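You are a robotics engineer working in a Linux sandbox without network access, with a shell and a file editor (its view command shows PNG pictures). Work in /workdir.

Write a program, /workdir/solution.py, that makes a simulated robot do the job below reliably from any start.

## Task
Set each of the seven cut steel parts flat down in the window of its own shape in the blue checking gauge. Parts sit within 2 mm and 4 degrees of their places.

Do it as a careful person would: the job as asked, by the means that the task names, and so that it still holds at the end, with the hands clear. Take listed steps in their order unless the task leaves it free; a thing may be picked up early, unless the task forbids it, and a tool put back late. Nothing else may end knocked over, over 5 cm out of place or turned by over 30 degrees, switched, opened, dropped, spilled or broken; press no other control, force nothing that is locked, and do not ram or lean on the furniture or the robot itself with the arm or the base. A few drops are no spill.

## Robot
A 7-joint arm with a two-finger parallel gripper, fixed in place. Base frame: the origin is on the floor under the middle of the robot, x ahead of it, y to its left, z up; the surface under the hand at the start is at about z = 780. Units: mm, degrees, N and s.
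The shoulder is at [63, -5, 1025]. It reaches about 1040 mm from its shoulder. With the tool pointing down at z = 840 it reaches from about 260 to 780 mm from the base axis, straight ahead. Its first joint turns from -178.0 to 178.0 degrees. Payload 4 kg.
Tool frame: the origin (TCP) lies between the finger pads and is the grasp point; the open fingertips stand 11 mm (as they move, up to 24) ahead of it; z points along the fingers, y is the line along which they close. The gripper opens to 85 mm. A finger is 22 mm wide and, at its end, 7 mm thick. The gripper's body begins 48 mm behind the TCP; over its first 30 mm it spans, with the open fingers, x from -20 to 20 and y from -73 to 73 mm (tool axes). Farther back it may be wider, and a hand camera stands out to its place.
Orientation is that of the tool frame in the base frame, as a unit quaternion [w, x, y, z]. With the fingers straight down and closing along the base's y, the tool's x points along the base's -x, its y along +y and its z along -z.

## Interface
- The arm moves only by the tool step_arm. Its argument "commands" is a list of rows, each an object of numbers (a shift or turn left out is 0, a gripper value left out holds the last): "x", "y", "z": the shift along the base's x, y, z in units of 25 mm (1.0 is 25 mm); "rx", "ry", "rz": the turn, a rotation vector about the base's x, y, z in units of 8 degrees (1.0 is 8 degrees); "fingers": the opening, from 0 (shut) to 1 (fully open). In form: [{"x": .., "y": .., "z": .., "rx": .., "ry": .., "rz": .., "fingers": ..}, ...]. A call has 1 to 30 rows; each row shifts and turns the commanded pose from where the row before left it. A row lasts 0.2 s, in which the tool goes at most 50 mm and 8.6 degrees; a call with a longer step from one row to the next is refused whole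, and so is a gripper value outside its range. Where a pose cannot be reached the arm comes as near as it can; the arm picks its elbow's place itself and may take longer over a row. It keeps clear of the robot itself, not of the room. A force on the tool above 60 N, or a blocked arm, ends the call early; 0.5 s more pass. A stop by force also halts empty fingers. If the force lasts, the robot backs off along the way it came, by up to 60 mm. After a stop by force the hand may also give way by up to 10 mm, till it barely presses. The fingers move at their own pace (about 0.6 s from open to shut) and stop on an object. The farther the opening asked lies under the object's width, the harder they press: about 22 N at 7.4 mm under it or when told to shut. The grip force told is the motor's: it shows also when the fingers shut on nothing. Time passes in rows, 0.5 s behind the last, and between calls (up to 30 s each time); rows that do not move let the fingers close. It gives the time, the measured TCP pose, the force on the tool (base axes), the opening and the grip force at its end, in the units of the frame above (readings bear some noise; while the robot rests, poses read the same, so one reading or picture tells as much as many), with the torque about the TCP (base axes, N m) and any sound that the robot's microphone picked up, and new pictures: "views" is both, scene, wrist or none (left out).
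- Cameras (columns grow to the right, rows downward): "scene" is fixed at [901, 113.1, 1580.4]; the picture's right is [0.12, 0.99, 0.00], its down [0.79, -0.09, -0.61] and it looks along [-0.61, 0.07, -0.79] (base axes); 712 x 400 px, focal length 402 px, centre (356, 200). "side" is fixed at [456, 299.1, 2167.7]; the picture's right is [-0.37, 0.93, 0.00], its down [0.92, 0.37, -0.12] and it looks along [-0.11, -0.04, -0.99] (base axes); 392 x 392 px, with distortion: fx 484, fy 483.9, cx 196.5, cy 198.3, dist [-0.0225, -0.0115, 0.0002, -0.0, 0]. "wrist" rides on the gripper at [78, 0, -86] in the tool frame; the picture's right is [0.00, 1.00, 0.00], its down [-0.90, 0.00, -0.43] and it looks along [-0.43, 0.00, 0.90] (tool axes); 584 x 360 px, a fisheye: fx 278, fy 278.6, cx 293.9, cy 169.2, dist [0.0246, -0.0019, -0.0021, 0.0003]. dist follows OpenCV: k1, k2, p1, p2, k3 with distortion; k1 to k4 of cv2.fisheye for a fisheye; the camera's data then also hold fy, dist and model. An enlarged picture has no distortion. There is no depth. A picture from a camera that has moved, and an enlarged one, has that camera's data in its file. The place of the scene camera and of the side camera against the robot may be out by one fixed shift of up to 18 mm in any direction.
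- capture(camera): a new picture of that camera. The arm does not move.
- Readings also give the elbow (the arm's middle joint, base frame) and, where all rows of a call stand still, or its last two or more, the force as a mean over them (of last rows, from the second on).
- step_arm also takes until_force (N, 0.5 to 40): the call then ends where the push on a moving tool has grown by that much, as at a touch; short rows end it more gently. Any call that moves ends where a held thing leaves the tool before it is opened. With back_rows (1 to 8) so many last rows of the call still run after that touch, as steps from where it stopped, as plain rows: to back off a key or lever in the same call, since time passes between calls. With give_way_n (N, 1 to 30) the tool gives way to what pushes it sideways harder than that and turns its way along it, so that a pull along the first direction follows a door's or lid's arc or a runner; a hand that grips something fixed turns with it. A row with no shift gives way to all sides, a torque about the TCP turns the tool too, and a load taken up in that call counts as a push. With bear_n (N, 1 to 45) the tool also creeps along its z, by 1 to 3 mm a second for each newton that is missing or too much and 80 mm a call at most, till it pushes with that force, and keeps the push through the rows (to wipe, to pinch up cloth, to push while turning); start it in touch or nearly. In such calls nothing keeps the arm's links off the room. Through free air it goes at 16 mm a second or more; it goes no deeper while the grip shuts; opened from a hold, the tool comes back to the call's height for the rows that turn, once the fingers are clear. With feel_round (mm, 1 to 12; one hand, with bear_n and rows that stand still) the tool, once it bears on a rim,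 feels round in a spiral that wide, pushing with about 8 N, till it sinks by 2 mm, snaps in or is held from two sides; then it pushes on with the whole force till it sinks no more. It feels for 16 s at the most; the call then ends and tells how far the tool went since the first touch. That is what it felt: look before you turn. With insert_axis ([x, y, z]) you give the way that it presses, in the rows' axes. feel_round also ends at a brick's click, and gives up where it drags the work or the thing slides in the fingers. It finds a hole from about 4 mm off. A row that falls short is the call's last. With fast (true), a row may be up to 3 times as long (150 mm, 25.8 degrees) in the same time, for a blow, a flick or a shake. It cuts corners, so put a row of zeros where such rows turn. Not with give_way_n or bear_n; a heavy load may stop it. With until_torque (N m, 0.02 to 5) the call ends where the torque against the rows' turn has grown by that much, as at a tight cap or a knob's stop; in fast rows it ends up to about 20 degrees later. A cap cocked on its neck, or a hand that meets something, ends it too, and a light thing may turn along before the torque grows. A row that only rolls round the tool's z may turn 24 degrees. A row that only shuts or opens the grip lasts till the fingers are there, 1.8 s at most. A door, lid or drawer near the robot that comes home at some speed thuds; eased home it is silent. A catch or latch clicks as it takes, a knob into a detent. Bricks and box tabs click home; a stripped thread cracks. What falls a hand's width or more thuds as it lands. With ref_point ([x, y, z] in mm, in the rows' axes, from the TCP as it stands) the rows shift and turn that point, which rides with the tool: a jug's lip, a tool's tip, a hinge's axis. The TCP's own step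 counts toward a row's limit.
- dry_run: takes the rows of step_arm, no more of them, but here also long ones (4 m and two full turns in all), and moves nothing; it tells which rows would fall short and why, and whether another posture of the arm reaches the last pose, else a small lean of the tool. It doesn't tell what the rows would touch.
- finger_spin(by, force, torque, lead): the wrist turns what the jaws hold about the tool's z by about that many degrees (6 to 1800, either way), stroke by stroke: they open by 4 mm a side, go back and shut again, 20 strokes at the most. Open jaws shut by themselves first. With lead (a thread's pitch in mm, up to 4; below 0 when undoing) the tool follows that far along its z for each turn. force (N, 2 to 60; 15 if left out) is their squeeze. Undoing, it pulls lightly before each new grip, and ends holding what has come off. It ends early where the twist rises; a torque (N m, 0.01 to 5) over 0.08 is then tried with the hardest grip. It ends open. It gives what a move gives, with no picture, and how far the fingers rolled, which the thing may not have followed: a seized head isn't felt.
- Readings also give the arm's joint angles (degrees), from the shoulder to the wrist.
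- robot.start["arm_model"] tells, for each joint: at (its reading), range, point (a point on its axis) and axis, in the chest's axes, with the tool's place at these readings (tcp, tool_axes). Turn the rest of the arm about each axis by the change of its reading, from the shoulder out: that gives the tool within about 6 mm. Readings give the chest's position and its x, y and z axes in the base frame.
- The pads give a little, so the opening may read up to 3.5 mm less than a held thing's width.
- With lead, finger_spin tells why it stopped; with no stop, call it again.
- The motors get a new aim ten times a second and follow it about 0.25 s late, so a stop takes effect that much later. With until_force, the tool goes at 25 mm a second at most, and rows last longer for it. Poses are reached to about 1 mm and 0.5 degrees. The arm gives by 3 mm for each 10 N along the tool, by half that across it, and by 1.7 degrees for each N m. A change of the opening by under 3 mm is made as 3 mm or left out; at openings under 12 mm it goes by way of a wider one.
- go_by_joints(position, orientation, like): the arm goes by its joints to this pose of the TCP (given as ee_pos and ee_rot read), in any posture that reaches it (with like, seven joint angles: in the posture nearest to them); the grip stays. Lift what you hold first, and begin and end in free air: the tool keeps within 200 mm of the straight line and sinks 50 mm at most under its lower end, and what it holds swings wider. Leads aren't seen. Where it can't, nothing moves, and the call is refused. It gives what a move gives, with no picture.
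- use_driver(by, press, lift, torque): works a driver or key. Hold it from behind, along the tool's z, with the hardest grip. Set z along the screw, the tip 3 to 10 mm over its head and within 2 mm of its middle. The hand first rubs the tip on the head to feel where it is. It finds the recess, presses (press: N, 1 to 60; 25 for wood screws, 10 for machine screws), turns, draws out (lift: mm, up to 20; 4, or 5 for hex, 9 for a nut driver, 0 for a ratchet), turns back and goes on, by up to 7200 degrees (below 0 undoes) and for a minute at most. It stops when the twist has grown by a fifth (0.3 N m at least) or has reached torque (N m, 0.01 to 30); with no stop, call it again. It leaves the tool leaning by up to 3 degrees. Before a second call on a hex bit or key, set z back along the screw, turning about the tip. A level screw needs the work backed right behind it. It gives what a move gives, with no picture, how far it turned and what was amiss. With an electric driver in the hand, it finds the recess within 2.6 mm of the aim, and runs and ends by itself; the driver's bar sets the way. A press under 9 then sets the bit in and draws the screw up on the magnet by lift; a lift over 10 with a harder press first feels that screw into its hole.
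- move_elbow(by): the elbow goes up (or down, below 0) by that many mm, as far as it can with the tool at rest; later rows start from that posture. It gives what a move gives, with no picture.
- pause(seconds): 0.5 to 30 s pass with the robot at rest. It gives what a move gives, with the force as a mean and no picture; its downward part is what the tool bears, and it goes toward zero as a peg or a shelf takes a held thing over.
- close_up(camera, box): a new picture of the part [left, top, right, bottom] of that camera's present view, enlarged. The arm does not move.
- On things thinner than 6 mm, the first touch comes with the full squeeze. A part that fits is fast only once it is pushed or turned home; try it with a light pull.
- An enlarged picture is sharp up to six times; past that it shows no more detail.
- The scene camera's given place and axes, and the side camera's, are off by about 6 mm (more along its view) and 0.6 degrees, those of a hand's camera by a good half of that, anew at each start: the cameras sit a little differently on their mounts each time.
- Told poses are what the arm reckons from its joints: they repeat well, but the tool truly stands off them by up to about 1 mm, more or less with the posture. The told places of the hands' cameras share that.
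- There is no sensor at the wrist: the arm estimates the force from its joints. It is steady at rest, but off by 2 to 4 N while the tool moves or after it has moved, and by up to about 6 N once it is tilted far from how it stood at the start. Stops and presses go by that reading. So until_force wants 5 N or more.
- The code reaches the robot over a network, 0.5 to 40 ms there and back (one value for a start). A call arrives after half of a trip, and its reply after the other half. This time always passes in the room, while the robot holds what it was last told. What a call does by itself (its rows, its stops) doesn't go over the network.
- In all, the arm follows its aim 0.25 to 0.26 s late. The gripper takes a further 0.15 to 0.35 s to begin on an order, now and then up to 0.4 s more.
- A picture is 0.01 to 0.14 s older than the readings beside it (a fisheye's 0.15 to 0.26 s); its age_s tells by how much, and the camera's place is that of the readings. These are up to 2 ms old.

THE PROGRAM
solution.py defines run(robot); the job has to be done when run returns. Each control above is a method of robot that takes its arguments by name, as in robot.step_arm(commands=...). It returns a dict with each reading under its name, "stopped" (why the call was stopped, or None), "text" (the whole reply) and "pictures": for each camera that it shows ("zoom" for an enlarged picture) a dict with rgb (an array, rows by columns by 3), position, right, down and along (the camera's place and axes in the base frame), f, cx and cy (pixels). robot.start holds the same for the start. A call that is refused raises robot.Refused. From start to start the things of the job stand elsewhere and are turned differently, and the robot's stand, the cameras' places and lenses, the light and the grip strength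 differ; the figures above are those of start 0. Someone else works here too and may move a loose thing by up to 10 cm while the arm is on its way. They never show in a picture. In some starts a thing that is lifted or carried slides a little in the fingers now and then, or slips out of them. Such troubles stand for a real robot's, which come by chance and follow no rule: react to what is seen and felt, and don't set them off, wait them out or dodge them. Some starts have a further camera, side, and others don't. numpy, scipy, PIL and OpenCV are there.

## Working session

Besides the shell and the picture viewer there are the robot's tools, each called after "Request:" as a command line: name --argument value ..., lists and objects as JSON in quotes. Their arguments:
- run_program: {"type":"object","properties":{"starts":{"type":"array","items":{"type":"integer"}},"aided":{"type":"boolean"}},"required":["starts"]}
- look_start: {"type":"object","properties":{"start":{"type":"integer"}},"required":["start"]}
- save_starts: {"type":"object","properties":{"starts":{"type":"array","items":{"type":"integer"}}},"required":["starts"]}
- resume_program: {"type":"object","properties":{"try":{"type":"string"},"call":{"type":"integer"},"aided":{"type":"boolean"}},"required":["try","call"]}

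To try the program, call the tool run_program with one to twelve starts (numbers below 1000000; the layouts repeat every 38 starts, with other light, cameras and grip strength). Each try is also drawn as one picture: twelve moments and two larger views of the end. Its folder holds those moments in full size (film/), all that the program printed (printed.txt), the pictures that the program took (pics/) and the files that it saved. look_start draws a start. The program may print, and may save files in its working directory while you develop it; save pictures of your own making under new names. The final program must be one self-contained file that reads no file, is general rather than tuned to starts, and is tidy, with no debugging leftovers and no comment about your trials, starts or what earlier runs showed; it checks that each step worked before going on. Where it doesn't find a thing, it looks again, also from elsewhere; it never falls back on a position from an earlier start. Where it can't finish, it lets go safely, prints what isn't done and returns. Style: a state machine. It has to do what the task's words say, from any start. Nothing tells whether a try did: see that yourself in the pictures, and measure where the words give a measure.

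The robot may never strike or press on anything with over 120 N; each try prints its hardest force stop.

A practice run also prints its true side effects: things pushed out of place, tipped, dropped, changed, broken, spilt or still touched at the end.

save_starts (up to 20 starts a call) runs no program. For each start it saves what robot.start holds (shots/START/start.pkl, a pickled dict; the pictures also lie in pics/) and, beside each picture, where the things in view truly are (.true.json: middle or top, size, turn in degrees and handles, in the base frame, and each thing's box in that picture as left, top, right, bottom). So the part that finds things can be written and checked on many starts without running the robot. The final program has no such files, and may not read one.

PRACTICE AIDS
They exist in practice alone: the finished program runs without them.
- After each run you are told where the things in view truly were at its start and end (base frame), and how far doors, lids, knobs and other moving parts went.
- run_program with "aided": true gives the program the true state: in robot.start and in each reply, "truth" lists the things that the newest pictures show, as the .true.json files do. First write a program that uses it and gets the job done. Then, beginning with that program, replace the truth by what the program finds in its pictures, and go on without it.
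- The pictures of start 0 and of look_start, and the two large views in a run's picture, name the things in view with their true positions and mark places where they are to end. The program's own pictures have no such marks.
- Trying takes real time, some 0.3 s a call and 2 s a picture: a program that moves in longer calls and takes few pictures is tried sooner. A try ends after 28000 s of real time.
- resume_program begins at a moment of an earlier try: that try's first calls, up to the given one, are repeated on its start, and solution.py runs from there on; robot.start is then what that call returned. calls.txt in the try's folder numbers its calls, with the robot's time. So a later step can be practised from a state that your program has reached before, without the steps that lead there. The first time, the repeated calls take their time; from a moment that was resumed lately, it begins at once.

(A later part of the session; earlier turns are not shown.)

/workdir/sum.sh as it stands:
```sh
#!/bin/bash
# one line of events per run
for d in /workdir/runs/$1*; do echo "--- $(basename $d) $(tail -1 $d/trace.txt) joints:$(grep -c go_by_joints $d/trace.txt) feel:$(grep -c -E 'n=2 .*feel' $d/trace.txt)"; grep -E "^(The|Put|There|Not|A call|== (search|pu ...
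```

Request:
run_program --starts '[40,41,42,44,45,46,48,49,50,51,52,53]'

```text
start 40: the program ran to its end; ended at 224 s after 148 calls; force stops 0; side effects: none; picture: runs/011_start40/film.png
truly, at the start (base frame, mm): cut lug middle [575.0, 167.0, 795.0], turned -138.0 degrees; cut gusset middle [180.0, 551.0, 795.0], turned 167.0 degrees; cut angle middle [667.0, 248.0, 795.0], turned -41.0 degrees; cut tee middle [369.0, 577.0, 795.0], turned 114.0 degrees; cut flange middle [720.0, 155.0, 795.0], turned -41.0 degrees; cut link middle [250.0, 498.0, 795.0], turned 119.0 degrees; cut fork middle [266.0, 606.0, 795.0], turned -61.0 degrees; wide parts board middle [263.0, 564.0, 782.0], turned -51.0 degrees; checking gauge middle [477.0, 364.0, 792.0], turned -45.0 degrees
truly, at the end (base frame, mm): cut lug middle [435.0, 471.0, 803.0], turned 134.0 degrees; cut gusset middle [490.0, 417.0, 803.0], turned -45.0 degrees; cut angle middle [446.0, 334.0, 803.0], turned 45.0 degrees; cut tee middle [514.0, 266.0, 803.0], turned -155.0 degrees; cut flange middle [379.0, 401.0, 803.0], turned 15.0 degrees; cut link middle [535.0, 369.0, 803.0], turned -60.0 degrees; cut fork middle [584.0, 323.0, 803.0], turned -45.0 degrees; checking gauge middle [477.0, 364.0, 792.0], turned -45.0 degrees; wire brush middle [491.0, 605.0, 794.0], turned 128.0 degrees; wide parts board middle [263.0, 564.0, 782.0], turned -51.0 degrees; sanding block middle [672.0, 417.0, 795.0], turned -53.0 degrees; narrow parts board middle [656.0, 186.0, 782.0], turned -45.0 degrees; marker pen middle [795.0, 287.0, 789.0], turned -33.0 degrees; near right strap middle [754.0, 643.0, 805.0], turned to -0.0 degrees (shut 0.0, open 50.0); near right strap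 nut middle [781.0, 642.0, 812.0], turned -45.0 degrees; spanner middle [290.0, 814.0, 784.0], turned -39.0 degrees
truly, parts that move: near right strap turns from 0 (shut) to 50 (open) degrees: -0 at the start, -0 to -0 on the way, -0 at the end; near left strap turns from 0 (shut) to 50 (open) degrees: 0 at the start, 0 to 0 on the way, 0 at the end
The lug is in its window.
The fork is in its window.
The flange is in its window.
The angle is in its window.
The tee is in its window.
The gusset is in its window.
The link is in its window.
All seven parts are in the gauge.

start 41: the program ran to its end; ended at 231 s after 153 calls; force stops 0; side effects: none; picture: runs/011_start41/film.png
truly, at the start (base frame, mm): cut lug middle [555.0, 52.0, 795.0], turned 143.0 degrees; cut gusset middle [80.0, 511.0, 795.0], turned -164.0 degrees; cut angle middle [541.0, 173.0, 795.0], turned -124.0 degrees; cut tee middle [284.0, 530.0, 795.0], turned 135.0 degrees; cut flange middle [667.0, 157.0, 795.0], turned 35.0 degrees; cut link middle [155.0, 413.0, 795.0], turned 51.0 degrees; cut fork middle [218.0, 608.0, 795.0], turned 169.0 degrees; checking gauge middle [371.0, 329.0, 792.0], turned -45.0 degrees; narrow parts board middle [577.0, 138.0, 782.0], turned -37.0 degrees; sanding block middle [566.0, 382.0, 795.0], turned -53.0 degrees; tape measure middle [704.0, 60.0, 813.0], turned 35.0 degrees; marker pen middle [689.0, 251.0, 789.0], turned -33.0 degrees
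truly, at the end (base frame, mm): cut lug middle [329.0, 436.0, 803.0], turned 135.0 degrees; cut gusset middle [384.0, 382.0, 803.0], turned -45.0 degrees; cut angle middle [340.0, 298.0, 803.0], turned 45.0 degrees; cut tee middle [408.0, 231.0, 803.0], turned -155.0 degrees; cut flange middle [272.0, 366.0, 803.0], turned -165.0 degrees; cut link middle [429.0, 333.0, 803.0], turned -60.0 degrees; cut fork middle [478.0, 288.0, 803.0], turned -45.0 degrees; checking gauge middle [371.0, 329.0, 792.0], turned -45.0 degrees; wide parts board middle [184.0, 516.0, 782.0], turned -45.0 degrees; wire brush middle [385.0, 570.0, 794.0], turned 128.0 degrees; sanding block middle [566.0, 382.0, 795.0], turned -53.0 degrees; narrow parts board middle [577.0, 138.0, 782.0], turned -37.0 degrees; near right strap middle [648.0, 607.0, 805.0], turned to -0.0 degrees (shut 0.0, open 50.0); marker pen middle [689.0, 251.0, 789.0], turned -33.0 degrees; near right strap nut middle [675.0, 606.0, 812.0], turned -45.0 degrees; spanner middle [184.0, 778.0, 784.0], turned -39.0 degrees
truly, parts that move: near right strap turns from 0 (shut) to 50 (open) degrees: -0 at the start, -0 to -0 on the way, -0 at the end; near left strap turns from 0 (shut) to 50 (open) degrees: 0 at the start, 0 to 0 on the way, 0 at the end
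The lug is in its window.
The link is in its window.
The tee is in its window.
The flange is in its window.
The angle is in its window.
The gusset is in its window.
The fork is in its window.
All seven parts are in the gauge.

start 42: the program ran to its end; ended at 223 s after 153 calls; force stops 0; side effects: none; picture: runs/011_start42/film.png
truly, at the start (base frame, mm): cut lug middle [618.0, -9.0, 795.0], turned 112.0 degrees; cut gusset middle [191.0, 462.0, 795.0], turned 36.0 degrees; cut angle middle [670.0, 122.0, 795.0], turned -40.0 degrees; cut tee middle [325.0, 451.0, 795.0], turned -59.0 degrees; cut flange middle [742.0, 89.0, 795.0], turned 45.0 degrees; cut link middle [242.0, 388.0, 795.0], turned 116.0 degrees; cut fork middle [275.0, 518.0, 795.0], turned -46.0 degrees; checking gauge middle [442.0, 258.0, 792.0], turned -45.0 degrees; wide parts board middle [258.0, 454.0, 782.0], turned -54.0 degrees; wire brush middle [455.0, 499.0, 794.0], turned 128.0 degrees; sanding block middle [636.0, 311.0, 795.0], turned -53.0 degrees
truly, at the end (base frame, mm): cut lug middle [400.0, 365.0, 803.0], turned 135.0 degrees; cut gusset middle [455.0, 311.0, 803.0], turned -45.0 degrees; cut angle middle [411.0, 227.0, 803.0], turned 45.0 degrees; cut tee middle [478.0, 160.0, 803.0], turned -155.0 degrees; cut flange middle [343.0, 295.0, 803.0], turned -165.0 degrees; cut link middle [500.0, 263.0, 803.0], turned -60.0 degrees; cut fork middle [549.0, 217.0, 803.0], turned -45.0 degrees; checking gauge middle [442.0, 258.0, 792.0], turned -45.0 degrees; wide parts board middle [258.0, 454.0, 782.0], turned -54.0 degrees; wire brush middle [455.0, 499.0, 794.0], turned 128.0 degrees; sanding block middle [636.0, 311.0, 795.0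], turned -53.0 degrees; narrow parts board middle [660.0, 60.0, 782.0], turned -44.0 degrees; marker pen middle [760.0, 181.0, 789.0], turned -33.0 degrees; near right strap middle [719.0, 537.0, 805.0], turned to -0.0 degrees (shut 0.0, open 50.0); near right strap nut middle [746.0, 536.0, 812.0], turned -45.0 degrees; spanner middle [255.0, 707.0, 784.0], turned -39.0 degrees
truly, parts that move: near right strap turns from 0 (shut) to 50 (open) degrees: -0 at the start, -0 to -0 on the way, -0 at the end; near left strap turns from 0 (shut) to 50 (open) degrees: 0 at the start, 0 to 0 on the way, 0 at the end
The lug is in its window.
The fork is in its window.
The flange is in its window.
The tee is in its window.
The angle is in its window.
The link is in its window.
The gusset is in its window.
All seven parts are in the gauge.

start 44: the program ran to its end; ended at 223 s after 151 calls; force stops 0; side effects: none; picture: runs/011_start44/film.png
truly, at the start (base frame, mm): cut lug middle [497.0, 154.0, 795.0], turned -11.0 degrees; cut gusset middle [124.0, 538.0, 795.0], turned 38.0 degrees; cut angle middle [574.0, 256.0, 795.0], turned -52.0 degrees; cut tee middle [299.0, 556.0, 795.0], turned -52.0 degrees; cut flange middle [676.0, 161.0, 794.0], turned 110.0 degrees; cut link middle [217.0, 503.0, 795.0], turned -172.0 degrees; cut fork middle [236.0, 652.0, 795.0], turned 19.0 degrees; narrow parts board middle [585.0, 185.0, 782.0], turned -45.0 degrees; checking gauge middle [407.0, 364.0, 792.0], turned -45.0 degrees; tape measure middle [739.0, 95.0, 813.0], turned 35.0 degrees
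truly, at the end (base frame, mm): cut lug middle [365.0, 471.0, 803.0], turned 136.0 degrees; cut gusset middle [419.0, 417.0, 803.0], turned -45.0 degrees; cut angle middle [376.0, 334.0, 803.0], turned 45.0 degrees; cut tee middle [444.0, 266.0, 803.0], turned -156.0 degrees; cut flange middle [308.0, 401.0, 803.0], turned -165.0 degrees; cut link middle [465.0, 369.0, 803.0], turned -59.0 degrees; cut fork middle [514.0, 323.0, 803.0], turned -45.0 degrees; checking gauge middle [407.0, 364.0, 792.0], turned -45.0 degrees; wide parts board middle [232.0, 552.0, 782.0], turned -47.0 degrees; wire brush middle [420.0, 605.0, 794.0], turned 128.0 degrees; sanding block middle [601.0, 417.0, 795.0], turned -53.0 degrees; narrow parts board middle [585.0, 185.0, 782.0], turned -45.0 degrees; marker pen middle [725.0, 286.0, 789.0], turned -33.0 degrees; near right strap middle [684.0, 642.0, 805.0], turned to -0.0 degrees (shut 0.0, open 50.0); near right strap nut middle [711.0, 641.0, 812.0], turned -45.0 degrees; spanner middle [219.0, 813.0, 784.0], turned -39.0 degrees
truly, parts that move: near right strap turns from 0 (shut) to 50 (open) degrees: -0 at the start, -0 to -0 on the way, -0 at the end; near left strap turns from 0 (shut) to 50 (open) degrees: 0 at the start, 0 to 0 on the way, 0 at the end
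The lug is in its window.
The fork is in its window.
The angle is in its window.
The gusset is in its window.
The tee is in its window.
The link is in its window.
The flange is in its window.
All seven parts are in the gauge.

start 45: the program ran to its end; ended at 239 s after 154 calls; force stops 0; side effects: none; picture: runs/011_start45/film.png
truly, at the start (base frame, mm): cut lug middle [556.0, 95.0, 795.0], turned 57.0 degrees; cut gusset middle [126.0, 564.0, 795.0], turned 26.0 degrees; cut angle middle [613.0, 265.0, 795.0], turned -21.0 degrees; cut tee middle [310.0, 563.0, 795.0], turned -118.0 degrees; cut flange middle [627.0, 149.0, 795.0], turned 179.0 degrees; cut link middle [203.0, 474.0, 795.0], turned 129.0 degrees; cut fork middle [207.0, 609.0, 795.0], turned -33.0 degrees; checking gauge middle [406.0, 364.0, 792.0], turned -45.0 degrees; narrow parts board middle [590.0, 170.0, 782.0], turned -39.0 degrees; sanding block middle [601.0, 417.0, 795.0], turned -53.0 degrees; marker pen middle [725.0, 287.0, 789.0], turned -33.0 degrees; tape measure middle [739.0, 96.0, 813.0], turned 35.0 degrees
truly, at the end (base frame, mm): cut lug middle [365.0, 471.0, 803.0], turned 135.0 degrees; cut gusset middle [419.0, 416.0, 803.0], turned -45.0 degrees; cut angle middle [376.0, 334.0, 803.0], turned 45.0 degrees; cut tee middle [443.0, 266.0, 803.0], turned -155.0 degrees; cut flange middle [308.0, 401.0, 803.0], turned -165.0 degrees; cut link middle [464.0, 369.0, 803.0], turned -60.0 degrees; cut fork middle [513.0, 323.0, 803.0], turned -45.0 degrees; checking gauge middle [406.0, 364.0, 792.0], turned -45.0 degrees; wide parts board middle [204.0, 542.0, 782.0], turned -41.0 degrees; wire brush middle [420.0, 605.0, 794.0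], turned 128.0 degrees; sanding block middle [601.0, 417.0, 795.0], turned -53.0 degrees; narrow parts board middle [590.0, 170.0, 782.0], turned -39.0 degrees; marker pen middle [725.0, 287.0, 789.0], turned -33.0 degrees; near right strap middle [683.0, 643.0, 805.0], turned to -0.0 degrees (shut 0.0, open 50.0); near right strap nut middle [710.0, 642.0, 812.0], turned -45.0 degrees; spanner middle [219.0, 813.0, 784.0], turned -39.0 degrees
truly, parts that move: near right strap turns from 0 (shut) to 50 (open) degrees: -0 at the start, -0 to -0 on the way, -0 at the end; near left strap turns from 0 (shut) to 50 (open) degrees: 0 at the start, 0 to 0 on the way, 0 at the end
The lug is in its window.
The fork is in its window.
The gusset is in its window.
The flange is in its window.
The angle has slipped from the fingers.
The angle is in its window.
The link is in its window.
The tee is in its window.
All seven parts are in the gauge.

start 46: the program ran to its end; ended at 243 s after 157 calls; force stops 0; side effects: none; picture: runs/011_start46/film.png
truly, at the start (base frame, mm): cut lug middle [578.0, 114.0, 795.0], turned 65.0 degrees; cut gusset middle [126.0, 486.0, 795.0], turned 168.0 degrees; cut angle middle [626.0, 207.0, 795.0], turned -75.0 degrees; cut tee middle [302.0, 522.0, 795.0], turned -55.0 degrees; cut flange middle [731.0, 155.0, 795.0], turned -17.0 degrees; cut link middle [224.0, 454.0, 795.0], turned 120.0 degrees; cut fork middle [265.0, 624.0, 795.0], turned -83.0 degrees; narrow parts board middle [642.0, 163.0, 782.0], turned -46.0 degrees; tape measure middle [774.0, 60.0, 813.0], turned 35.0 degrees
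truly, at the end (base frame, mm): cut lug middle [400.0, 436.0, 803.0], turned 135.0 degrees; cut gusset middle [454.0, 381.0, 803.0], turned -45.0 degrees; cut angle middle [411.0, 298.0, 803.0], turned 45.0 degrees; cut tee middle [479.0, 231.0, 803.0], turned -155.0 degrees; cut flange middle [343.0, 366.0, 803.0], turned 15.0 degrees; cut link middle [500.0, 333.0, 803.0], turned -60.0 degrees; cut fork middle [549.0, 287.0, 803.0], turned -45.0 degrees; checking gauge middle [442.0, 329.0, 792.0], turned -45.0 degrees; wide parts board middle [236.0, 521.0, 782.0], turned -50.0 degrees; wire brush middle [455.0, 570.0, 794.0], turned 128.0 degrees; sanding block middle [636.0, 382.0, 795.0], turned -53.0 degrees; narrow parts board middle [643.0, 163.0, 782.0], turned -46.0 degrees; marker pen middle [760.0, 251.0, 789.0], turned -33.0 degrees; near right strap middle [719.0, 607.0, 805.0], turned to -0.0 degrees (shut 0.0, open 50.0); near right strap nut middle [746.0, 606.0, 812.0], turned -45.0 degrees; spanner middle [254.0, 778.0, 784.0], turned -39.0 degrees
truly, parts that move: near right strap turns from 0 (shut) to 50 (open) degrees: -0 at the start, -0 to -0 on the way, -0 at the end; near left strap turns from 0 (shut) to 50 (open) degrees: 0 at the start, 0 to 0 on the way, 0 at the end
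The lug has slipped from the fingers.
The lug is in its window.
The fork is in its window.
The angle is in its window.
The flange is in its window.
The tee is in its window.
The link is in its window.
The gusset is in its window.
All seven parts are in the gauge.

start 48: the program ran to its end; ended at 262 s after 167 calls; force stops 0; side effects: none; picture: runs/011_start48/film.png
truly, at the start (base frame, mm): cut lug middle [672.0, 46.0, 795.0], turned 143.0 degrees; cut gusset middle [190.0, 493.0, 795.0], turned 168.0 degrees; cut angle middle [713.0, 219.0, 795.0], turned -37.0 degrees; cut tee middle [411.0, 551.0, 795.0], turned -136.0 degrees; cut flange middle [762.0, 162.0, 795.0], turned -47.0 degrees; cut link middle [287.0, 435.0, 795.0], turned 173.0 degrees; cut fork middle [339.0, 635.0, 795.0], turned -154.0 degrees; narrow parts board middle [707.0, 156.0, 782.0], turned -41.0 degrees; checking gauge middle [513.0, 329.0, 792.0], turned -45.0 degrees
truly, at the end (base frame, mm): cut lug middle [471.0, 436.0, 803.0], turned 135.0 degrees; cut gusset middle [525.0, 382.0, 803.0], turned -45.0 degrees; cut angle middle [482.0, 298.0, 803.0], turned 45.0 degrees; cut tee middle [550.0, 230.0, 803.0], turned -155.0 degrees; cut flange middle [413.0, 365.0, 803.0], turned 15.0 degrees; cut link middle [571.0, 333.0, 803.0], turned -59.0 degrees; cut fork middle [620.0, 287.0, 803.0], turned -44.0 degrees; checking gauge middle [513.0, 329.0, 792.0], turned -45.0 degrees; wide parts board middle [324.0, 523.0, 782.0], turned -41.0 degrees; wire brush middle [526.0, 570.0, 794.0], turned 128.0 degrees; sanding block middle [707.0, 382.0, 795.0], turned -53.0 degrees; narrow parts board middle [707.0, 157.0, 782.0], turned -41.0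 degrees; near right strap middle [789.0, 607.0, 805.0], turned to -0.0 degrees (shut 0.0, open 50.0); marker pen middle [831.0, 251.0, 789.0], turned -33.0 degrees; spanner middle [325.0, 778.0, 784.0], turned -39.0 degrees; near right strap nut middle [816.0, 606.0, 812.0], turned -45.0 degrees
truly, parts that move: near right strap turns from 0 (shut) to 50 (open) degrees: -0 at the start, -0 to -0 on the way, -0 at the end; near left strap turns from 0 (shut) to 50 (open) degrees: 0 at the start, 0 to 0 on the way, 0 at the end
The lug is in its window.
The tee is in its window.
The gusset is in its window.
The fork has slipped from the fingers.
The fork is in its window.
The angle is in its window.
The link is in its window.
The flange has slipped from the fingers.
The flange is in its window.
All seven parts are in the gauge.

start 49: the program ran to its end; ended at 241 s after 161 calls; force stops 0; side effects: none; picture: runs/011_start49/film.png
truly, at the start (base frame, mm): cut lug middle [627.0, 77.0, 795.0], turned 122.0 degrees; cut gusset middle [187.0, 506.0, 795.0], turned -58.0 degrees; cut angle middle [607.0, 184.0, 795.0], turned -79.0 degrees; cut tee middle [358.0, 607.0, 795.0], turned -48.0 degrees; cut flange middle [753.0, 200.0, 795.0], turned -88.0 degrees; cut link middle [293.0, 460.0, 795.0], turned -33.0 degrees; cut fork middle [299.0, 662.0, 795.0], turned 109.0 degrees; wide parts board middle [281.0, 567.0, 782.0], turned -39.0 degrees; checking gauge middle [477.0, 364.0, 792.0], turned -45.0 degrees; wire brush middle [491.0, 605.0, 794.0], turned 128.0 degrees
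truly, at the end (base frame, mm): cut lug middle [435.0, 471.0, 803.0], turned 135.0 degrees; cut gusset middle [490.0, 417.0, 803.0], turned -45.0 degrees; cut angle middle [446.0, 334.0, 803.0], turned 45.0 degrees; cut tee middle [514.0, 266.0, 803.0], turned -155.0 degrees; cut flange middle [379.0, 402.0, 803.0], turned 15.0 degrees; cut link middle [536.0, 369.0, 803.0], turned -60.0 degrees; cut fork middle [584.0, 322.0, 803.0], turned -46.0 degrees; checking gauge middle [477.0, 364.0, 792.0], turned -45.0 degrees; wide parts board middle [281.0, 567.0, 782.0], turned -39.0 degrees; wire brush middle [491.0, 605.0, 794.0], turned 128.0 degrees; sanding block middle [672.0, 417.0, 795.0], turned -53.0 degrees; narrow parts board middle [668.0, 174.0, 782.0], turned -44.0 degrees; marker pen middle [795.0, 287.0, 789.0], turned -33.0 degrees; near right strap middle [754.0, 643.0, 805.0], turned to -0.0 degrees (shut 0.0, open 50.0); near right strap nut middle [781.0, 642.0, 812.0], turned -45.0 degrees; spanner middle [290.0, 814.0, 784.0], turned -39.0 degrees
truly, parts that move: near right strap turns from 0 (shut) to 50 (open) degrees: -0 at the start, -0 to -0 on the way, -0 at the end; near left strap turns from 0 (shut) to 50 (open) degrees: 0 at the start, 0 to 0 on the way, 0 at the end
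The lug has slipped from the fingers.
The lug is in its window.
The link is in its window.
The gusset is in its window.
The angle is in its window.
The tee is in its window.
The flange is in its window.
The fork is in its window.
All seven parts are in the gauge.

start 50: the program ran to its end; ended at 219 s after 150 calls; force stops 0; side effects: none; picture: runs/011_start50/film.png
truly, at the start (base frame, mm): cut lug middle [487.0, 144.0, 795.0], turned 113.0 degrees; cut gusset middle [151.0, 549.0, 795.0], turned 45.0 degrees; cut angle middle [640.0, 246.0, 795.0], turned 76.0 degrees; cut tee middle [285.0, 559.0, 795.0], turned -50.0 degrees; cut flange middle [660.0, 148.0, 794.0], turned 126.0 degrees; cut link middle [200.0, 470.0, 795.0], turned 5.0 degrees; cut fork middle [214.0, 657.0, 795.0], turned -27.0 degrees; checking gauge middle [406.0, 364.0, 792.0], turned -45.0 degrees; wide parts board middle [219.0, 552.0, 782.0], turned -45.0 degrees; wire brush middle [420.0, 605.0, 794.0], turned 128.0 degrees
truly, at the end (base frame, mm): cut lug middle [365.0, 470.0, 803.0], turned 135.0 degrees; cut gusset middle [420.0, 417.0, 803.0], turned -45.0 degrees; cut angle middle [375.0, 334.0, 803.0], turned 45.0 degrees; cut tee middle [443.0, 265.0, 803.0], turned -155.0 degrees; cut flange middle [308.0, 401.0, 803.0], turned -165.0 degrees; cut link middle [465.0, 369.0, 803.0], turned -60.0 degrees; cut fork middle [513.0, 323.0, 803.0], turned -45.0 degrees; checking gauge middle [406.0, 364.0, 792.0], turned -45.0 degrees; wide parts board middle [219.0, 552.0, 782.0], turned -45.0 degrees; wire brush middle [420.0, 605.0, 794.0], turned 128.0 degrees; sanding block middle [601.0, 417.0, 795.0], turned -53.0 degrees; narrow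 parts board middle [582.0, 184.0, 782.0], turned -48.0 degrees; marker pen middle [725.0, 287.0, 789.0], turned -33.0 degrees; near right strap middle [683.0, 643.0, 805.0], turned to -0.0 degrees (shut 0.0, open 50.0); near right strap nut middle [710.0, 642.0, 812.0], turned -45.0 degrees; spanner middle [219.0, 813.0, 784.0], turned -39.0 degrees
truly, parts that move: near right strap turns from 0 (shut) to 50 (open) degrees: -0 at the start, -0 to -0 on the way, -0 at the end; near left strap turns from 0 (shut) to 50 (open) degrees: 0 at the start, 0 to 0 on the way, 0 at the end
The lug is in its window.
The fork is in its window.
The link is in its window.
The flange is in its window.
The tee is in its window.
The angle is in its window.
The gusset is in its window.
All seven parts are in the gauge.

start 51: the program ran to its end; ended at 242 s after 161 calls; force stops 0; side effects: none; picture: runs/011_start51/film.png
truly, at the start (base frame, mm): cut lug middle [604.0, 171.0, 795.0], turned 67.0 degrees; cut gusset middle [194.0, 597.0, 795.0], turned -17.0 degrees; cut angle middle [615.0, 268.0, 795.0], turned -148.0 degrees; cut tee middle [364.0, 624.0, 795.0], turned 79.0 degrees; cut flange middle [726.0, 239.0, 795.0], turned 61.0 degrees; cut link middle [293.0, 546.0, 795.0], turned 16.0 degrees; cut fork middle [308.0, 683.0, 795.0], turned 141.0 degrees; narrow parts board middle [665.0, 249.0, 782.0], turned -45.0 degrees
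truly, at the end (base frame, mm): cut lug middle [435.0, 542.0, 803.0], turned 135.0 degrees; cut gusset middle [490.0, 488.0, 803.0], turned -45.0 degrees; cut angle middle [446.0, 404.0, 803.0], turned 45.0 degrees; cut tee middle [514.0, 336.0, 803.0], turned -155.0 degrees; cut flange middle [378.0, 472.0, 803.0], turned -165.0 degrees; cut link middle [535.0, 440.0, 803.0], turned -60.0 degrees; cut fork middle [584.0, 394.0, 803.0], turned -45.0 degrees; checking gauge middle [477.0, 435.0, 792.0], turned -45.0 degrees; wide parts board middle [296.0, 628.0, 782.0], turned -40.0 degrees; wire brush middle [491.0, 676.0, 794.0], turned 128.0 degrees; sanding block middle [672.0, 488.0, 795.0], turned -53.0 degrees; narrow parts board middle [665.0, 249.0, 782.0], turned -45.0 degrees; marker pen middle [795.0, 357.0, 789.0], turned -33.0 degrees; near right strap middle [754.0, 713.0, 805.0], turned to -0.0 degrees (shut 0.0, open 50.0); spanner middle [290.0, 884.0, 784.0], turned -39.0 degrees
truly, parts that move: near right strap turns from 0 (shut) to 50 (open) degrees: -0 at the start, -0 to -0 on the way, -0 at the end; near left strap turns from 0 (shut) to 50 (open) degrees: 0 at the start, 0 to 0 on the way, 0 at the end
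The lug is in its window.
The link is in its window.
The gusset is in its window.
The tee is in its window.
The angle is in its window.
The flange is in its window.
The fork is in its window.
All seven parts are in the gauge.

start 52: the program ran to its end; ended at 224 s after 150 calls; force stops 0; side effects: none; picture: runs/011_start52/film.png
truly, at the start (base frame, mm): cut lug middle [561.0, 35.0, 795.0], turned 34.0 degrees; cut gusset middle [166.0, 434.0, 795.0], turned 48.0 degrees; cut angle middle [641.0, 154.0, 795.0], turned -150.0 degrees; cut tee middle [323.0, 469.0, 795.0], turned 153.0 degrees; cut flange middle [728.0, 81.0, 795.0], turned 140.0 degrees; cut link middle [231.0, 372.0, 795.0], turned 128.0 degrees; cut fork middle [238.0, 507.0, 795.0], turned -34.0 degrees; checking gauge middle [442.0, 258.0, 792.0], turned -45.0 degrees; sanding block middle [636.0, 311.0, 795.0], turned -53.0 degrees; narrow parts board middle [630.0, 67.0, 782.0], turned -38.0 degrees; wide parts board middle [234.0, 440.0, 782.0], turned -42.0 degrees; wire brush middle [455.0, 499.0, 794.0], turned 128.0 degrees
truly, at the end (base frame, mm): cut lug middle [400.0, 365.0, 803.0], turned 135.0 degrees; cut gusset middle [454.0, 311.0, 803.0], turned -45.0 degrees; cut angle middle [411.0, 228.0, 803.0], turned 45.0 degrees; cut tee middle [479.0, 159.0, 803.0], turned -155.0 degrees; cut flange middle [343.0, 295.0, 803.0], turned -165.0 degrees; cut link middle [500.0, 263.0, 803.0], turned -60.0 degrees; cut fork middle [549.0, 217.0, 803.0], turned -45.0 degrees; checking gauge middle [442.0, 258.0, 792.0], turned -45.0 degrees; wide parts board middle [234.0, 440.0, 782.0], turned -42.0 degrees; wire brush middle [455.0, 499.0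, 794.0], turned 128.0 degrees; sanding block middle [636.0, 311.0, 795.0], turned -53.0 degrees; narrow parts board middle [630.0, 67.0, 782.0], turned -38.0 degrees; marker pen middle [760.0, 181.0, 789.0], turned -33.0 degrees; near right strap middle [719.0, 537.0, 805.0], turned to -0.0 degrees (shut 0.0, open 50.0); near right strap nut middle [746.0, 536.0, 812.0], turned -45.0 degrees; spanner middle [255.0, 707.0, 784.0], turned -39.0 degrees
truly, parts that move: near right strap turns from 0 (shut) to 50 (open) degrees: -0 at the start, -0 to -0 on the way, -0 at the end; near left strap turns from 0 (shut) to 50 (open) degrees: 0 at the start, 0 to 0 on the way, 0 at the end
The lug is in its window.
The fork is in its window.
The tee is in its window.
The flange is in its window.
The gusset is in its window.
The angle is in its window.
The link is in its window.
All seven parts are in the gauge.

start 53: the program ran to its end; ended at 221 s after 151 calls; force stops 0; side effects: none; picture: runs/011_start53/film.png
truly, at the start (base frame, mm): cut lug middle [670.0, 91.0, 795.0], turned -132.0 degrees; cut gusset middle [236.0, 474.0, 795.0], turned -137.0 degrees; cut angle middle [704.0, 194.0, 795.0], turned -47.0 degrees; cut tee middle [387.0, 506.0, 795.0], turned 125.0 degrees; cut flange middle [805.0, 159.0, 795.0], turned 46.0 degrees; cut link middle [307.0, 410.0, 795.0], turned -30.0 degrees; cut fork middle [324.0, 556.0, 795.0], turned -37.0 degrees; narrow parts board middle [697.0, 155.0, 782.0], turned -51.0 degrees; tape measure middle [845.0, 60.0, 813.0], turned 35.0 degrees; checking gauge middle [513.0, 329.0, 792.0], turned -45.0 degrees
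truly, at the end (base frame, mm): cut lug middle [470.0, 436.0, 803.0], turned 135.0 degrees; cut gusset middle [525.0, 382.0, 803.0], turned -45.0 degrees; cut angle middle [482.0, 298.0, 803.0], turned 45.0 degrees; cut tee middle [549.0, 230.0, 803.0], turned -155.0 degrees; cut flange middle [414.0, 366.0, 803.0], turned -165.0 degrees; cut link middle [571.0, 333.0, 803.0], turned -60.0 degrees; cut fork middle [620.0, 288.0, 803.0], turned -45.0 degrees; checking gauge middle [513.0, 329.0, 792.0], turned -45.0 degrees; wide parts board middle [317.0, 489.0, 782.0], turned -45.0 degrees; wire brush middle [526.0, 570.0, 794.0], turned 128.0 degrees; sanding block middle [707.0, 382.0, 795.0], turned -53.0 degrees; narrow parts board middle [697.0, 155.0, 782.0], turned -51.0 degrees; near right strap middle [789.0, 607.0, 805.0], turned to -0.0 degrees (shut 0.0, open 50.0); marker pen middle [831.0, 251.0, 789.0], turned -33.0 degrees; near right strap nut middle [816.0, 606.0, 812.0], turned -45.0 degrees; spanner middle [325.0, 778.0, 784.0], turned -39.0 degrees
truly, parts that move: near right strap turns from 0 (shut) to 50 (open) degrees: -0 at the start, -0 to -0 on the way, -0 at the end; near left strap turns from 0 (shut) to 50 (open) degrees: 0 at the start, 0 to 0 on the way, 0 at the end
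The lug is in its window.
The link is in its window.
The fork is in its window.
The tee is in its window.
The gusset is in its window.
The angle is in its window.
The flange is in its window.
All seven parts are in the gauge.
```

```bash
cd /workdir && ls runs/011_start48; ./sum.sh 011; grep -c "== insert" runs/011*/trace.txt | tr '\n' ' '; grep -h -c feel runs/011*/calls.txt | tr '\n' ' '; head -5 runs/011_start48/calls.txt
```

```text
calls.txt
film
film.png
pics
printed.txt
rec.pkl
solution.py
trace.txt
--- 011_start40 cpu 9 s, calls 148 joints:0 feel:0
--- 011_start41 cpu 9 s, calls 153 joints:2 feel:0
--- 011_start42 cpu 9 s, calls 153 joints:1 feel:0
--- 011_start44 cpu 9 s, calls 151 joints:1 feel:0
== search flange 
--- 011_start45 cpu 9 s, calls 154 joints:0 feel:0
The angle has slipped from the fingers.
--- 011_start46 cpu 10 s, calls 157 joints:1 feel:0
The lug has slipped from the fingers.
--- 011_start48 cpu 10 s, calls 167 joints:1 feel:0
The fork has slipped from the fingers.
The flange has slipped from the fingers.
--- 011_start49 cpu 18 s, calls 161 joints:1 feel:0
The lug has slipped from the fingers.
--- 011_start50 cpu 9 s, calls 150 joints:1 feel:0
--- 011_start51 cpu 9 s, calls 161 joints:1 feel:0
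--- 011_start52 cpu 9 s, calls 150 joints:0 feel:0
--- 011_start53 cpu 9 s, calls 151 joints:1 feel:0
runs/011_start40/trace.txt:7 runs/011_start41/trace.txt:7 runs/011_start42/trace.txt:7 runs/011_start44/trace.txt:7 runs/011_start45/trace.txt:7 runs/011_start46/trace.txt:7 runs/011_start48/trace.txt:7 runs/011_start49/trace.txt:7 runs/011_start50/trace.txt:7 runs/011_start51/trace.txt:7 runs/011_start52/trace.txt:7 runs/011_start53/trace.txt:7 0 0 0 0 0 0 0 0 0 0 0 0 1 0.1 s capture
2 7.7 s go_by_joints
3 9.1 s step_arm
4 9.1 s close_up
5 12.8 s step_arm
```

```bash
cd /workdir && for s in 45 46 48 49; do echo "------ $s"; grep -B7 -A12 "== dropped" runs/011_start$s/trace.txt | grep -v close_up | cut -c1-170; done
```

```text
------ 45
      fit angle (612.9 265.5 804.9 yaw -21.5 tilt 0.2) sup 0.98 vis 0.83
== grip angle 
   #92 step_arm n=8 t=146 pos [602.3, 271.2, 816.8] j [32, 52, 12, 68, -12, 61, 50] w 36.5 F [-0.2, -0.8, 1.1] 
   #93 step_arm n=5 t=148 pos [602.2, 271.2, 816.8] j [32, 52, 12, 68, -12, 61, 50] w 22.1 F [-0.4, -0.7, 1.0] 
== lift angle 
   #94 step_arm n=6 t=149 pos [602.5, 272.2, 860.3] j [32, 50, 12, 65, -11, 66, 49] w 0.0 F [-0.8, -0.4, 0.4] stopped in row 6: the held thing left the tool; the commande
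== dropped angle 
The angle has slipped from the fingers.
== recover angle 
   #95 step_arm n=3 t=150 pos [602.4, 272.2, 879.9] j [32, 48, 12, 64, -10, 69, 49] w 0.0 F [-1.1, 0.9, 0.8] 
== choose angle 
== inspect angle 
   #96 step_arm n=9 t=153 pos [581.6, 247.6, 879.8] j [36, 45, 22, 72, -17, 66, 12] w 84.8 F [-2.2, 0.5, -0.1] 
      fit angle (611.6 265.3 797.7 yaw -23.2 tilt 4.5) sup 0.12 vis 1.00
      found angle (624.9 286.7 804.0 yaw -61.3 tilt 6.3) sup 0.98 vis 1.00 0.1s
== plan angle 
== approach angle grip ((-12, 2, 0, 22), 0) lean 0 open 36
   #98 step_arm n=6 t=155 pos [624.3, 301.0, 847.8] j [35, 62, 20, 42, -17, 84, 8] w 36.5 F [-0.4, 1.4, 1.1] 
------ 46
      fit lug (577.6 114.5 804.5 yaw 64.9 tilt 0.3) sup 0.99 vis 1.00
== grip lug 
   #21 step_arm n=8 t=40 pos [580.7, 112.7, 814.0] j [32, 48, 36, 87, -32, 55, -12] w 60.1 F [0.5, 0.9, 0.9] 
   #22 step_arm n=5 t=43 pos [580.8, 112.9, 814.3] j [32, 48, 36, 87, -32, 55, -12] w 46.0 F [1.0, 0.6, 0.9] 
== lift lug 
   #23 step_arm n=6 t=44 pos [581.5, 113.0, 858.3] j [33, 44, 37, 85, -29, 60, -14] w 34.8 F [0.6, 1.9, -0.4] stopped in row 6: the held thing left the tool; the commande
== dropped lug 
The lug has slipped from the fingers.
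== recover lug 
   #24 step_arm n=4 t=46 pos [581.4, 112.6, 879.6] j [33, 42, 38, 84, -28, 63, -16] w 0.0 F [-0.2, 0.7, -0.4] 
== choose lug 
== inspect lug 
   #25 step_arm n=8 t=48 pos [543.6, 106.4, 879.5] j [30, 36, 28, 92, -20, 57, 17] w 84.8 F [1.5, 0.9, -0.4] 
      fit lug (577.5 115.1 804.9 yaw 61.0 tilt 2.3) sup 0.96 vis 1.00
      fit angle (625.6 207.5 804.7 yaw -74.9 tilt 0.5) sup 1.00 vis 0.63
== plan lug 
== approach lug grip ((0, -4, 0, 46), 180) lean 0 open 60
   #27 step_arm n=10 t=51 pos [581.0, 111.8, 847.2] j [31, 44, 36, 86, -31, 59, -16] w 60.1 F [-0.5, 1.3, -1.0] 
------ 48
      fit fork (338.7 634.4 805.7 yaw -153.8 tilt 0.2) sup 1.00 vis 1.00
== grip fork 
   #77 step_arm n=8 t=128 pos [339.8, 632.1, 815.6] j [72, 63, 24, 46, -28, 71, -116] w 60.5 F [0.2, -0.1, 0.0] 
   #78 step_arm n=5 t=130 pos [339.7, 631.8, 816.5] j [72, 63, 24, 47, -28, 71, -116] w 46.0 F [0.7, 0.0, -0.3] 
== lift fork 
   #79 step_arm n=6 t=132 pos [340.4, 631.5, 858.9] j [72, 60, 24, 44, -27, 75, -117] w 29.5 F [-0.1, 0.0, -0.1] stopped in row 6: the held thing left the tool; the comma
== dropped fork 
The fork has slipped from the fingers.
== recover fork 
   #80 step_arm n=4 t=133 pos [340.4, 631.9, 879.8] j [71, 59, 24, 42, -26, 78, -118] w 0.0 F [0.3, -0.8, -0.3] 
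== choose fork 
== inspect fork 
   #81 step_arm n=21 t=139 pos [320.2, 602.7, 880.7] j [68, 56, 3, 47, -2, 77, 1] w 84.8 F [0.1, 1.1, -0.2] 
      fit link (287.0 436.5 806.2 yaw 172.8 tilt 1.3) sup 0.92 vis 0.15
      fit fork (334.3 635.5 801.6 yaw -153.8 tilt 9.3) sup 0.60 vis 1.00
      found fork (334.2 636.1 806.7 yaw -154.9 tilt 0.5) sup 0.98 vis 1.00 0.1s
== plan fork 
== approach fork grip ((0, 1, 0, 46), 0) lean 0 open 60
--
   #140 step_arm n=5 t=227 pos [760.0, 160.6, 817.9] j [10, 61, -1, 48, -7, 61, 36] w 42.0 F [-0.3, 0.4, 0.2] 
== lift flange 
   #141 step_arm n=6 t=228 pos [759.9, 160.2, 860.6] j [10, 59, -1, 46, -6, 66, 35] w 42.0 F [0.5, -0.1, -2.7] 
      fit flange (761.3 161.9 848.3 yaw -46.9 tilt 0.1) sup 0.96 vis 1.00
== carry flange 
   #143 step_arm n=24 t=231 pos [632.8, 235.8, 861.4] j [14, 46, -7, 73, -4, 53, 49] w 22.5 F [0.0, -0.5, 0.8] stopped in row 8: the held thing left the tool; the command
== dropped flange 
The flange has slipped from the fingers.
== recover flange 
   #144 step_arm n=3 t=232 pos [632.3, 235.6, 880.5] j [14, 45, -7, 72, -4, 56, 49] w 0.0 F [0.0, -0.6, -0.6] 
== choose flange 
== inspect flange 
   #145 step_arm n=10 t=234 pos [598.4, 228.6, 880.4] j [27, 45, 8, 70, -6, 65, 4] w 85.2 F [0.1, 0.0, -0.3] 
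      fit flange (629.3 237.0 795.5 yaw -28.0 tilt 4.9) sup 0.16 vis 1.00
      found flange (666.7 218.1 805.8 yaw 147.7 tilt 0.9) sup 0.95 vis 1.00 0.1s
== plan flange 
== approach flange grip ((0, 0, 0, 42), 180) lean 0 open 50
   #147 step_arm n=9 t=237 pos [667.1, 218.6, 848.3] j [19, 56, 0, 52, 0, 72, 38] w 50.0 F [0.2, 0.0, 0.7] 
------ 49
      fit lug (627.4 77.7 805.6 yaw 122.3 tilt 0.1) sup 0.98 vis 1.00
== grip lug 
   #21 step_arm n=8 t=37 pos [631.2, 80.5, 815.0] j [23, 51, 30, 77, -27, 59, 43] w 60.0 F [-0.5, -0.8, 0.8] 
   #22 step_arm n=5 t=39 pos [631.1, 79.7, 815.4] j [23, 51, 30, 76, -26, 59, 43] w 46.0 F [-1.3, -0.2, -0.1] 
== lift lug 
   #23 step_arm n=6 t=41 pos [630.8, 79.6, 858.0] j [24, 48, 32, 74, -26, 65, 42] w 29.2 F [0.6, 1.0, -0.2] stopped in row 6: the held thing left the tool; the commanded 
== dropped lug 
The lug has slipped from the fingers.
== recover lug 
   #24 step_arm n=4 t=42 pos [631.4, 79.7, 880.5] j [24, 47, 32, 72, -24, 68, 41] w 0.0 F [-0.2, -0.5, 0.2] 
== choose lug 
== inspect lug 
   #25 step_arm n=7 t=44 pos [592.1, 73.3, 880.5] j [29, 43, 38, 82, -28, 64, 22] w 85.2 F [0.5, 1.2, 1.8] 
      fit lug (630.4 75.7 806.1 yaw 123.0 tilt 1.1) sup 0.97 vis 1.00
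      fit angle (609.6 182.3 809.2 yaw -77.4 tilt 3.2) sup 0.97 vis 0.56
== plan lug 
== approach lug grip ((0, -4, 0, 46), 180) lean 0 open 60
   #27 step_arm n=8 t=47 pos [632.9, 76.4, 847.9] j [22, 48, 30, 75, -26, 63, 44] w 60.5 F [0.2, 0.1, 1.5] 
```

```bash
cd /workdir && grep -B3 -A2 go_by_joints runs/011_start{41,42,44,46,48,49,50,51,53}/trace.txt | grep -v close_up| cut -d/ -f2- | sed 's/trace.txt//' | cut -c1-150
```

```text
011_start41/-== find_gauge  
011_start41/-   #1 capture
011_start41/:   #2 go_by_joints n=0 t=8 pos [297.0, 309.9, 1025.3] j [23, 4, -31, 109, 3, 52, -2] w 85.0 F [1.5, -1.4, -1.7] 
011_start41/-   #3 step_arm n=4 t=9 pos [296.8, 310.0, 1025.6] j [24, 4, -31, 109, 3, 53, -3] w 85.0 F [0.5, -1.4, -1.3] 
--
011_start41/-== choose fork 
011_start41/-== check_all fork 
011_start41/-   #147 step_arm n=4 t=219 pos [478.9, 288.6, 935.3] j [69, 44, 63, 84, -39, 76, -138] w 53.5 F [0.8, 0.7, -3.0] 
011_start41/:   #148 go_by_joints n=0 t=226 pos [422.5, 283.2, 934.9] j [38, 33, 0, 82, 0, 74, 0] w 53.5 F [0.9, 0.3, -1.2] 
011_start41/-   #149 step_arm n=4 t=228 pos [423.8, 283.0, 930.1] j [38, 34, 0, 83, 0, 74, 0] w 85.0 F [0.2, 0.1, -2.2] 
--
011_start42/-      found angle (669.6 121.5 807.9 yaw -39.9 tilt 2.7) sup 0.99 vis 1.00 0.1s
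011_start42/-      found flange (741.5 88.7 807.0 yaw 44.5 tilt 0.6) sup 0.97 vis 1.00 0.1s
011_start42/-== inspect lug 
011_start42/:   #16 go_by_joints n=0 t=32 pos [582.5, -10.0, 934.6] j [4, 34, 9, 80, -6, 66, 5] w 85.1 F [-0.2, 0.7, 0.1] 
011_start42/-   #17 step_arm n=5 t=34 pos [581.8, -9.5, 881.8] j [4, 38, 8, 85, -6, 58, 5] w 85.1 F [-0.5, -1.0, 0.4] 
--
011_start44/-   #8 step_arm n=14 t=16 pos [353.1, 268.0, 995.4] j [-28, 3, -61, 123, -21, 31, 61] w 85.3 F [-0.9, 0.3, -0.7] 
011_start44/:   #10 go_by_joints n=0 t=20 pos [473.8, 355.0, 1010.6] j [29, 48, -12, 45, -4, 102, 85] w 85.3 F [-2.1, 1.1, -0.3] 
011_start44/-   #11 step_arm n=4 t=22 pos [473.0, 356.0, 1010.9] j [30, 47, -12, 45, -4, 102, 84] w 85.3 F [-1.7, 0.2, -0.5] 
--
011_start46/-== find_gauge  
011_start46/-   #1 capture
011_start46/:   #2 go_by_joints n=0 t=8 pos [415.0, 303.1, 1025.8] j [33, 13, -9, 98, 3, 54, -2] w 85.3 F [-0.8, 1.1, -0.9] 
011_start46/-   #3 step_arm n=4 t=10 pos [414.2, 304.1, 1024.9] j [33, 13, -9, 97, 3, 55, -3] w 85.3 F [-0.3, 1.6, -0.9] 
--
011_start48/-== find_gauge  
011_start48/-   #1 capture
011_start48/:   #2 go_by_joints n=0 t=8 pos [483.4, 301.9, 1024.7] j [35, 20, -1, 88, 0, 57, 0] w 85.2 F [-1.0, 0.4, 0.0] 
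011_start48/-   #3 step_arm n=4 t=9 pos [483.3, 301.9, 1025.1] j [35, 20, -1, 88, 0, 57, 0] w 85.2 F [-1.0, 0.5, 0.0] 
--
011_start49/-== measure_gauge  
011_start49/-   #4 step_arm n=15 t=9 pos [391.7, 359.3, 1005.1] j [99, 25, 58, 98, -5, 52, -85] w 85.2 F [2.8, -1.5, 1.6] 
011_start49/:   #6 go_by_joints n=0 t=13 pos [467.0, 390.2, 1019.7] j [60, 40, 28, 57, -10, 88, -25] w 85.2 F [0.0, -0.9, 0.5] 
011_start49/-   #7 step_arm n=4 t=14 pos [467.0, 390.3, 1019.8] j [60, 40, 28, 56, -10, 89, -25] w 85.2 F [-0.6, -0.3, 0.8] 
--
011_start50/-== choose tee 
011_start50/-== inspect angle 
011_start50/-   #108 step_arm n=4 t=158 pos [441.2, 268.7, 935.0] j [74, 38, 63, 94, -35, 70, -68] w 30.4 F [1.2, 2.5, 0.0] 
011_start50/:   #109 go_by_joints n=0 t=162 pos [611.3, 232.4, 935.3] j [34, 46, 24, 61, -17, 77, 10] w 30.4 F [-0.1, 1.0, -0.3] 
011_start50/-   #110 step_arm n=5 t=164 pos [610.7, 232.8, 883.5] j [34, 48, 23, 66, -18, 69, 12] w 85.0 F [0.9, 2.3, 0.7] 
--
011_start51/-== find_gauge  
011_start51/-   #1 capture
011_start51/:   #2 go_by_joints n=0 t=8 pos [426.1, 387.8, 1025.6] j [41, 22, -8, 86, 4, 58, -3] w 85.1 F [0.7, -0.7, -1.0] 
011_start51/-   #3 step_arm n=4 t=10 pos [426.3, 386.6, 1024.4] j [41, 21, -8, 86, 4, 57, -2] w 85.1 F [0.9, 0.0, -0.3] 
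--
011_start53/-== choose flange 
011_start53/-== check_all flange 
011_start53/-   #145 step_arm n=4 t=212 pos [414.7, 359.6, 934.4] j [-6, 42, -60, 97, 18, 46, 52] w 50.8 F [-0.1, 0.1, -0.3] 
011_start53/:   #146 go_by_joints n=0 t=217 pos [565.3, 280.4, 934.3] j [37, 50, 22, 51, -16, 91, 9] w 50.8 F [-0.2, 0.5, -0.5] 
011_start53/-   #147 step_arm n=4 t=218 pos [565.2, 281.4, 924.3] j [37, 51, 22, 51, -16, 90, 9] w 85.2 F [0.5, -0.6, 0.4] 
```

```bash
cd /workdir && grep -E "^== (search|inspect)|found|^== approach" runs/011_start44/trace.txt | cut -c1-150 | tail -22; echo; grep -E "^==|found" runs/011_start51/trace.txt | grep -v -E "== (grip|lift|carry|line_up|insert|release|choose|plan)" | cut -c1-150; echo;  grep -E "found.* [1-9][0-9.]*s" runs/011_start*/trace.txt
```

```text
      found gusset (125.8 539.1 805.7 yaw 37.6 tilt 6.1) sup 0.93 vis 1.00 0.1s
      found tee (298.9 556.2 807.3 yaw -51.8 tilt 1.5) sup 0.90 vis 1.00 0.1s
      found fork (236.0 651.3 808.7 yaw 19.2 tilt 2.1) sup 0.94 vis 1.00 0.1s
      found lug (499.0 153.5 807.9 yaw -11.5 tilt 1.2) sup 0.92 vis 1.00 0.1s
      found angle (575.0 255.2 805.9 yaw -51.4 tilt 2.3) sup 0.97 vis 1.00 0.1s
== inspect lug 
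== approach lug grip ((0, -4, 0, 46), 180) lean 0 open 60
== inspect fork 
== approach fork grip ((0, 1, 0, 46), 0) lean 0 open 60
== inspect angle 
== approach angle grip ((-12, 2, 0, 22), 0) lean 0 open 36
== inspect gusset 
      found link (216.6 504.3 806.6 yaw -170.9 tilt 1.3) sup 0.93 vis 1.00 0.1s
== approach gusset grip ((-8.5, -8.5, 45, 41), 0) lean 0 open 55
== inspect tee 
== approach tee grip ((0, -4, 0, 22), 0) lean 0 open 36
== inspect link 
== approach link grip ((0, 7, 0, 24), 0) lean 0 open 38
== search flange 
      found flange (677.6 159.0 802.7 yaw -70.5 tilt 11.4) sup 0.90 vis 1.00 0.1s
== inspect flange 
== approach flange grip ((0, 0, 0, 42), 0) lean 0 open 56

== find_gauge  
== measure_gauge  
== search lug 
      found gusset (194.6 598.1 807.0 yaw -15.8 tilt 3.3) sup 1.00 vis 1.00 0.1s
      found tee (361.7 624.5 811.7 yaw 79.8 tilt 4.8) sup 0.96 vis 1.00 0.1s
      found link (292.3 548.4 813.7 yaw 15.9 tilt 5.8) sup 0.88 vis 1.00 0.1s
      found fork (307.3 683.4 807.3 yaw 141.1 tilt 2.0) sup 0.91 vis 1.00 0.1s
      found lug (603.8 171.9 806.7 yaw 67.5 tilt 2.1) sup 0.92 vis 1.00 0.1s
      found angle (614.8 267.7 806.3 yaw -148.0 tilt 1.9) sup 0.96 vis 1.00 0.1s
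      found flange (725.3 238.9 807.4 yaw -119.3 tilt 5.7) sup 0.92 vis 1.00 0.1s
== inspect lug 
== approach lug grip ((0, -4, 0, 46), 180) lean 0 open 60
== inspect link 
== approach link grip ((0, 7, 0, 24), 0) lean 0 open 38
== inspect gusset 
== approach gusset grip ((-8.5, -8.5, 45, 41), 0) lean 0 open 55
== inspect tee 
== approach tee grip ((0, -4, 0, 22), 180) lean 0 open 36
== inspect angle 
== approach angle grip ((-12, 2, 0, 22), 0) lean 0 open 36
== inspect flange 
== approach flange grip ((0, 0, 0, 42), 0) lean 6 open 56
== inspect fork 
== approach fork grip ((0, 1, 0, 46), 0) lean 6 open 60
== check_all fork 
== inspect fork 
== approach fork grip ((0, 1, 0, 46), 0) lean 0 open 60
== check_all fork 
== finish fork 

runs/011_start49/trace.txt:      found gusset (186.0 505.0 805.8 yaw -57.7 tilt 8.2) sup 0.84 vis 1.00 7.6s
```

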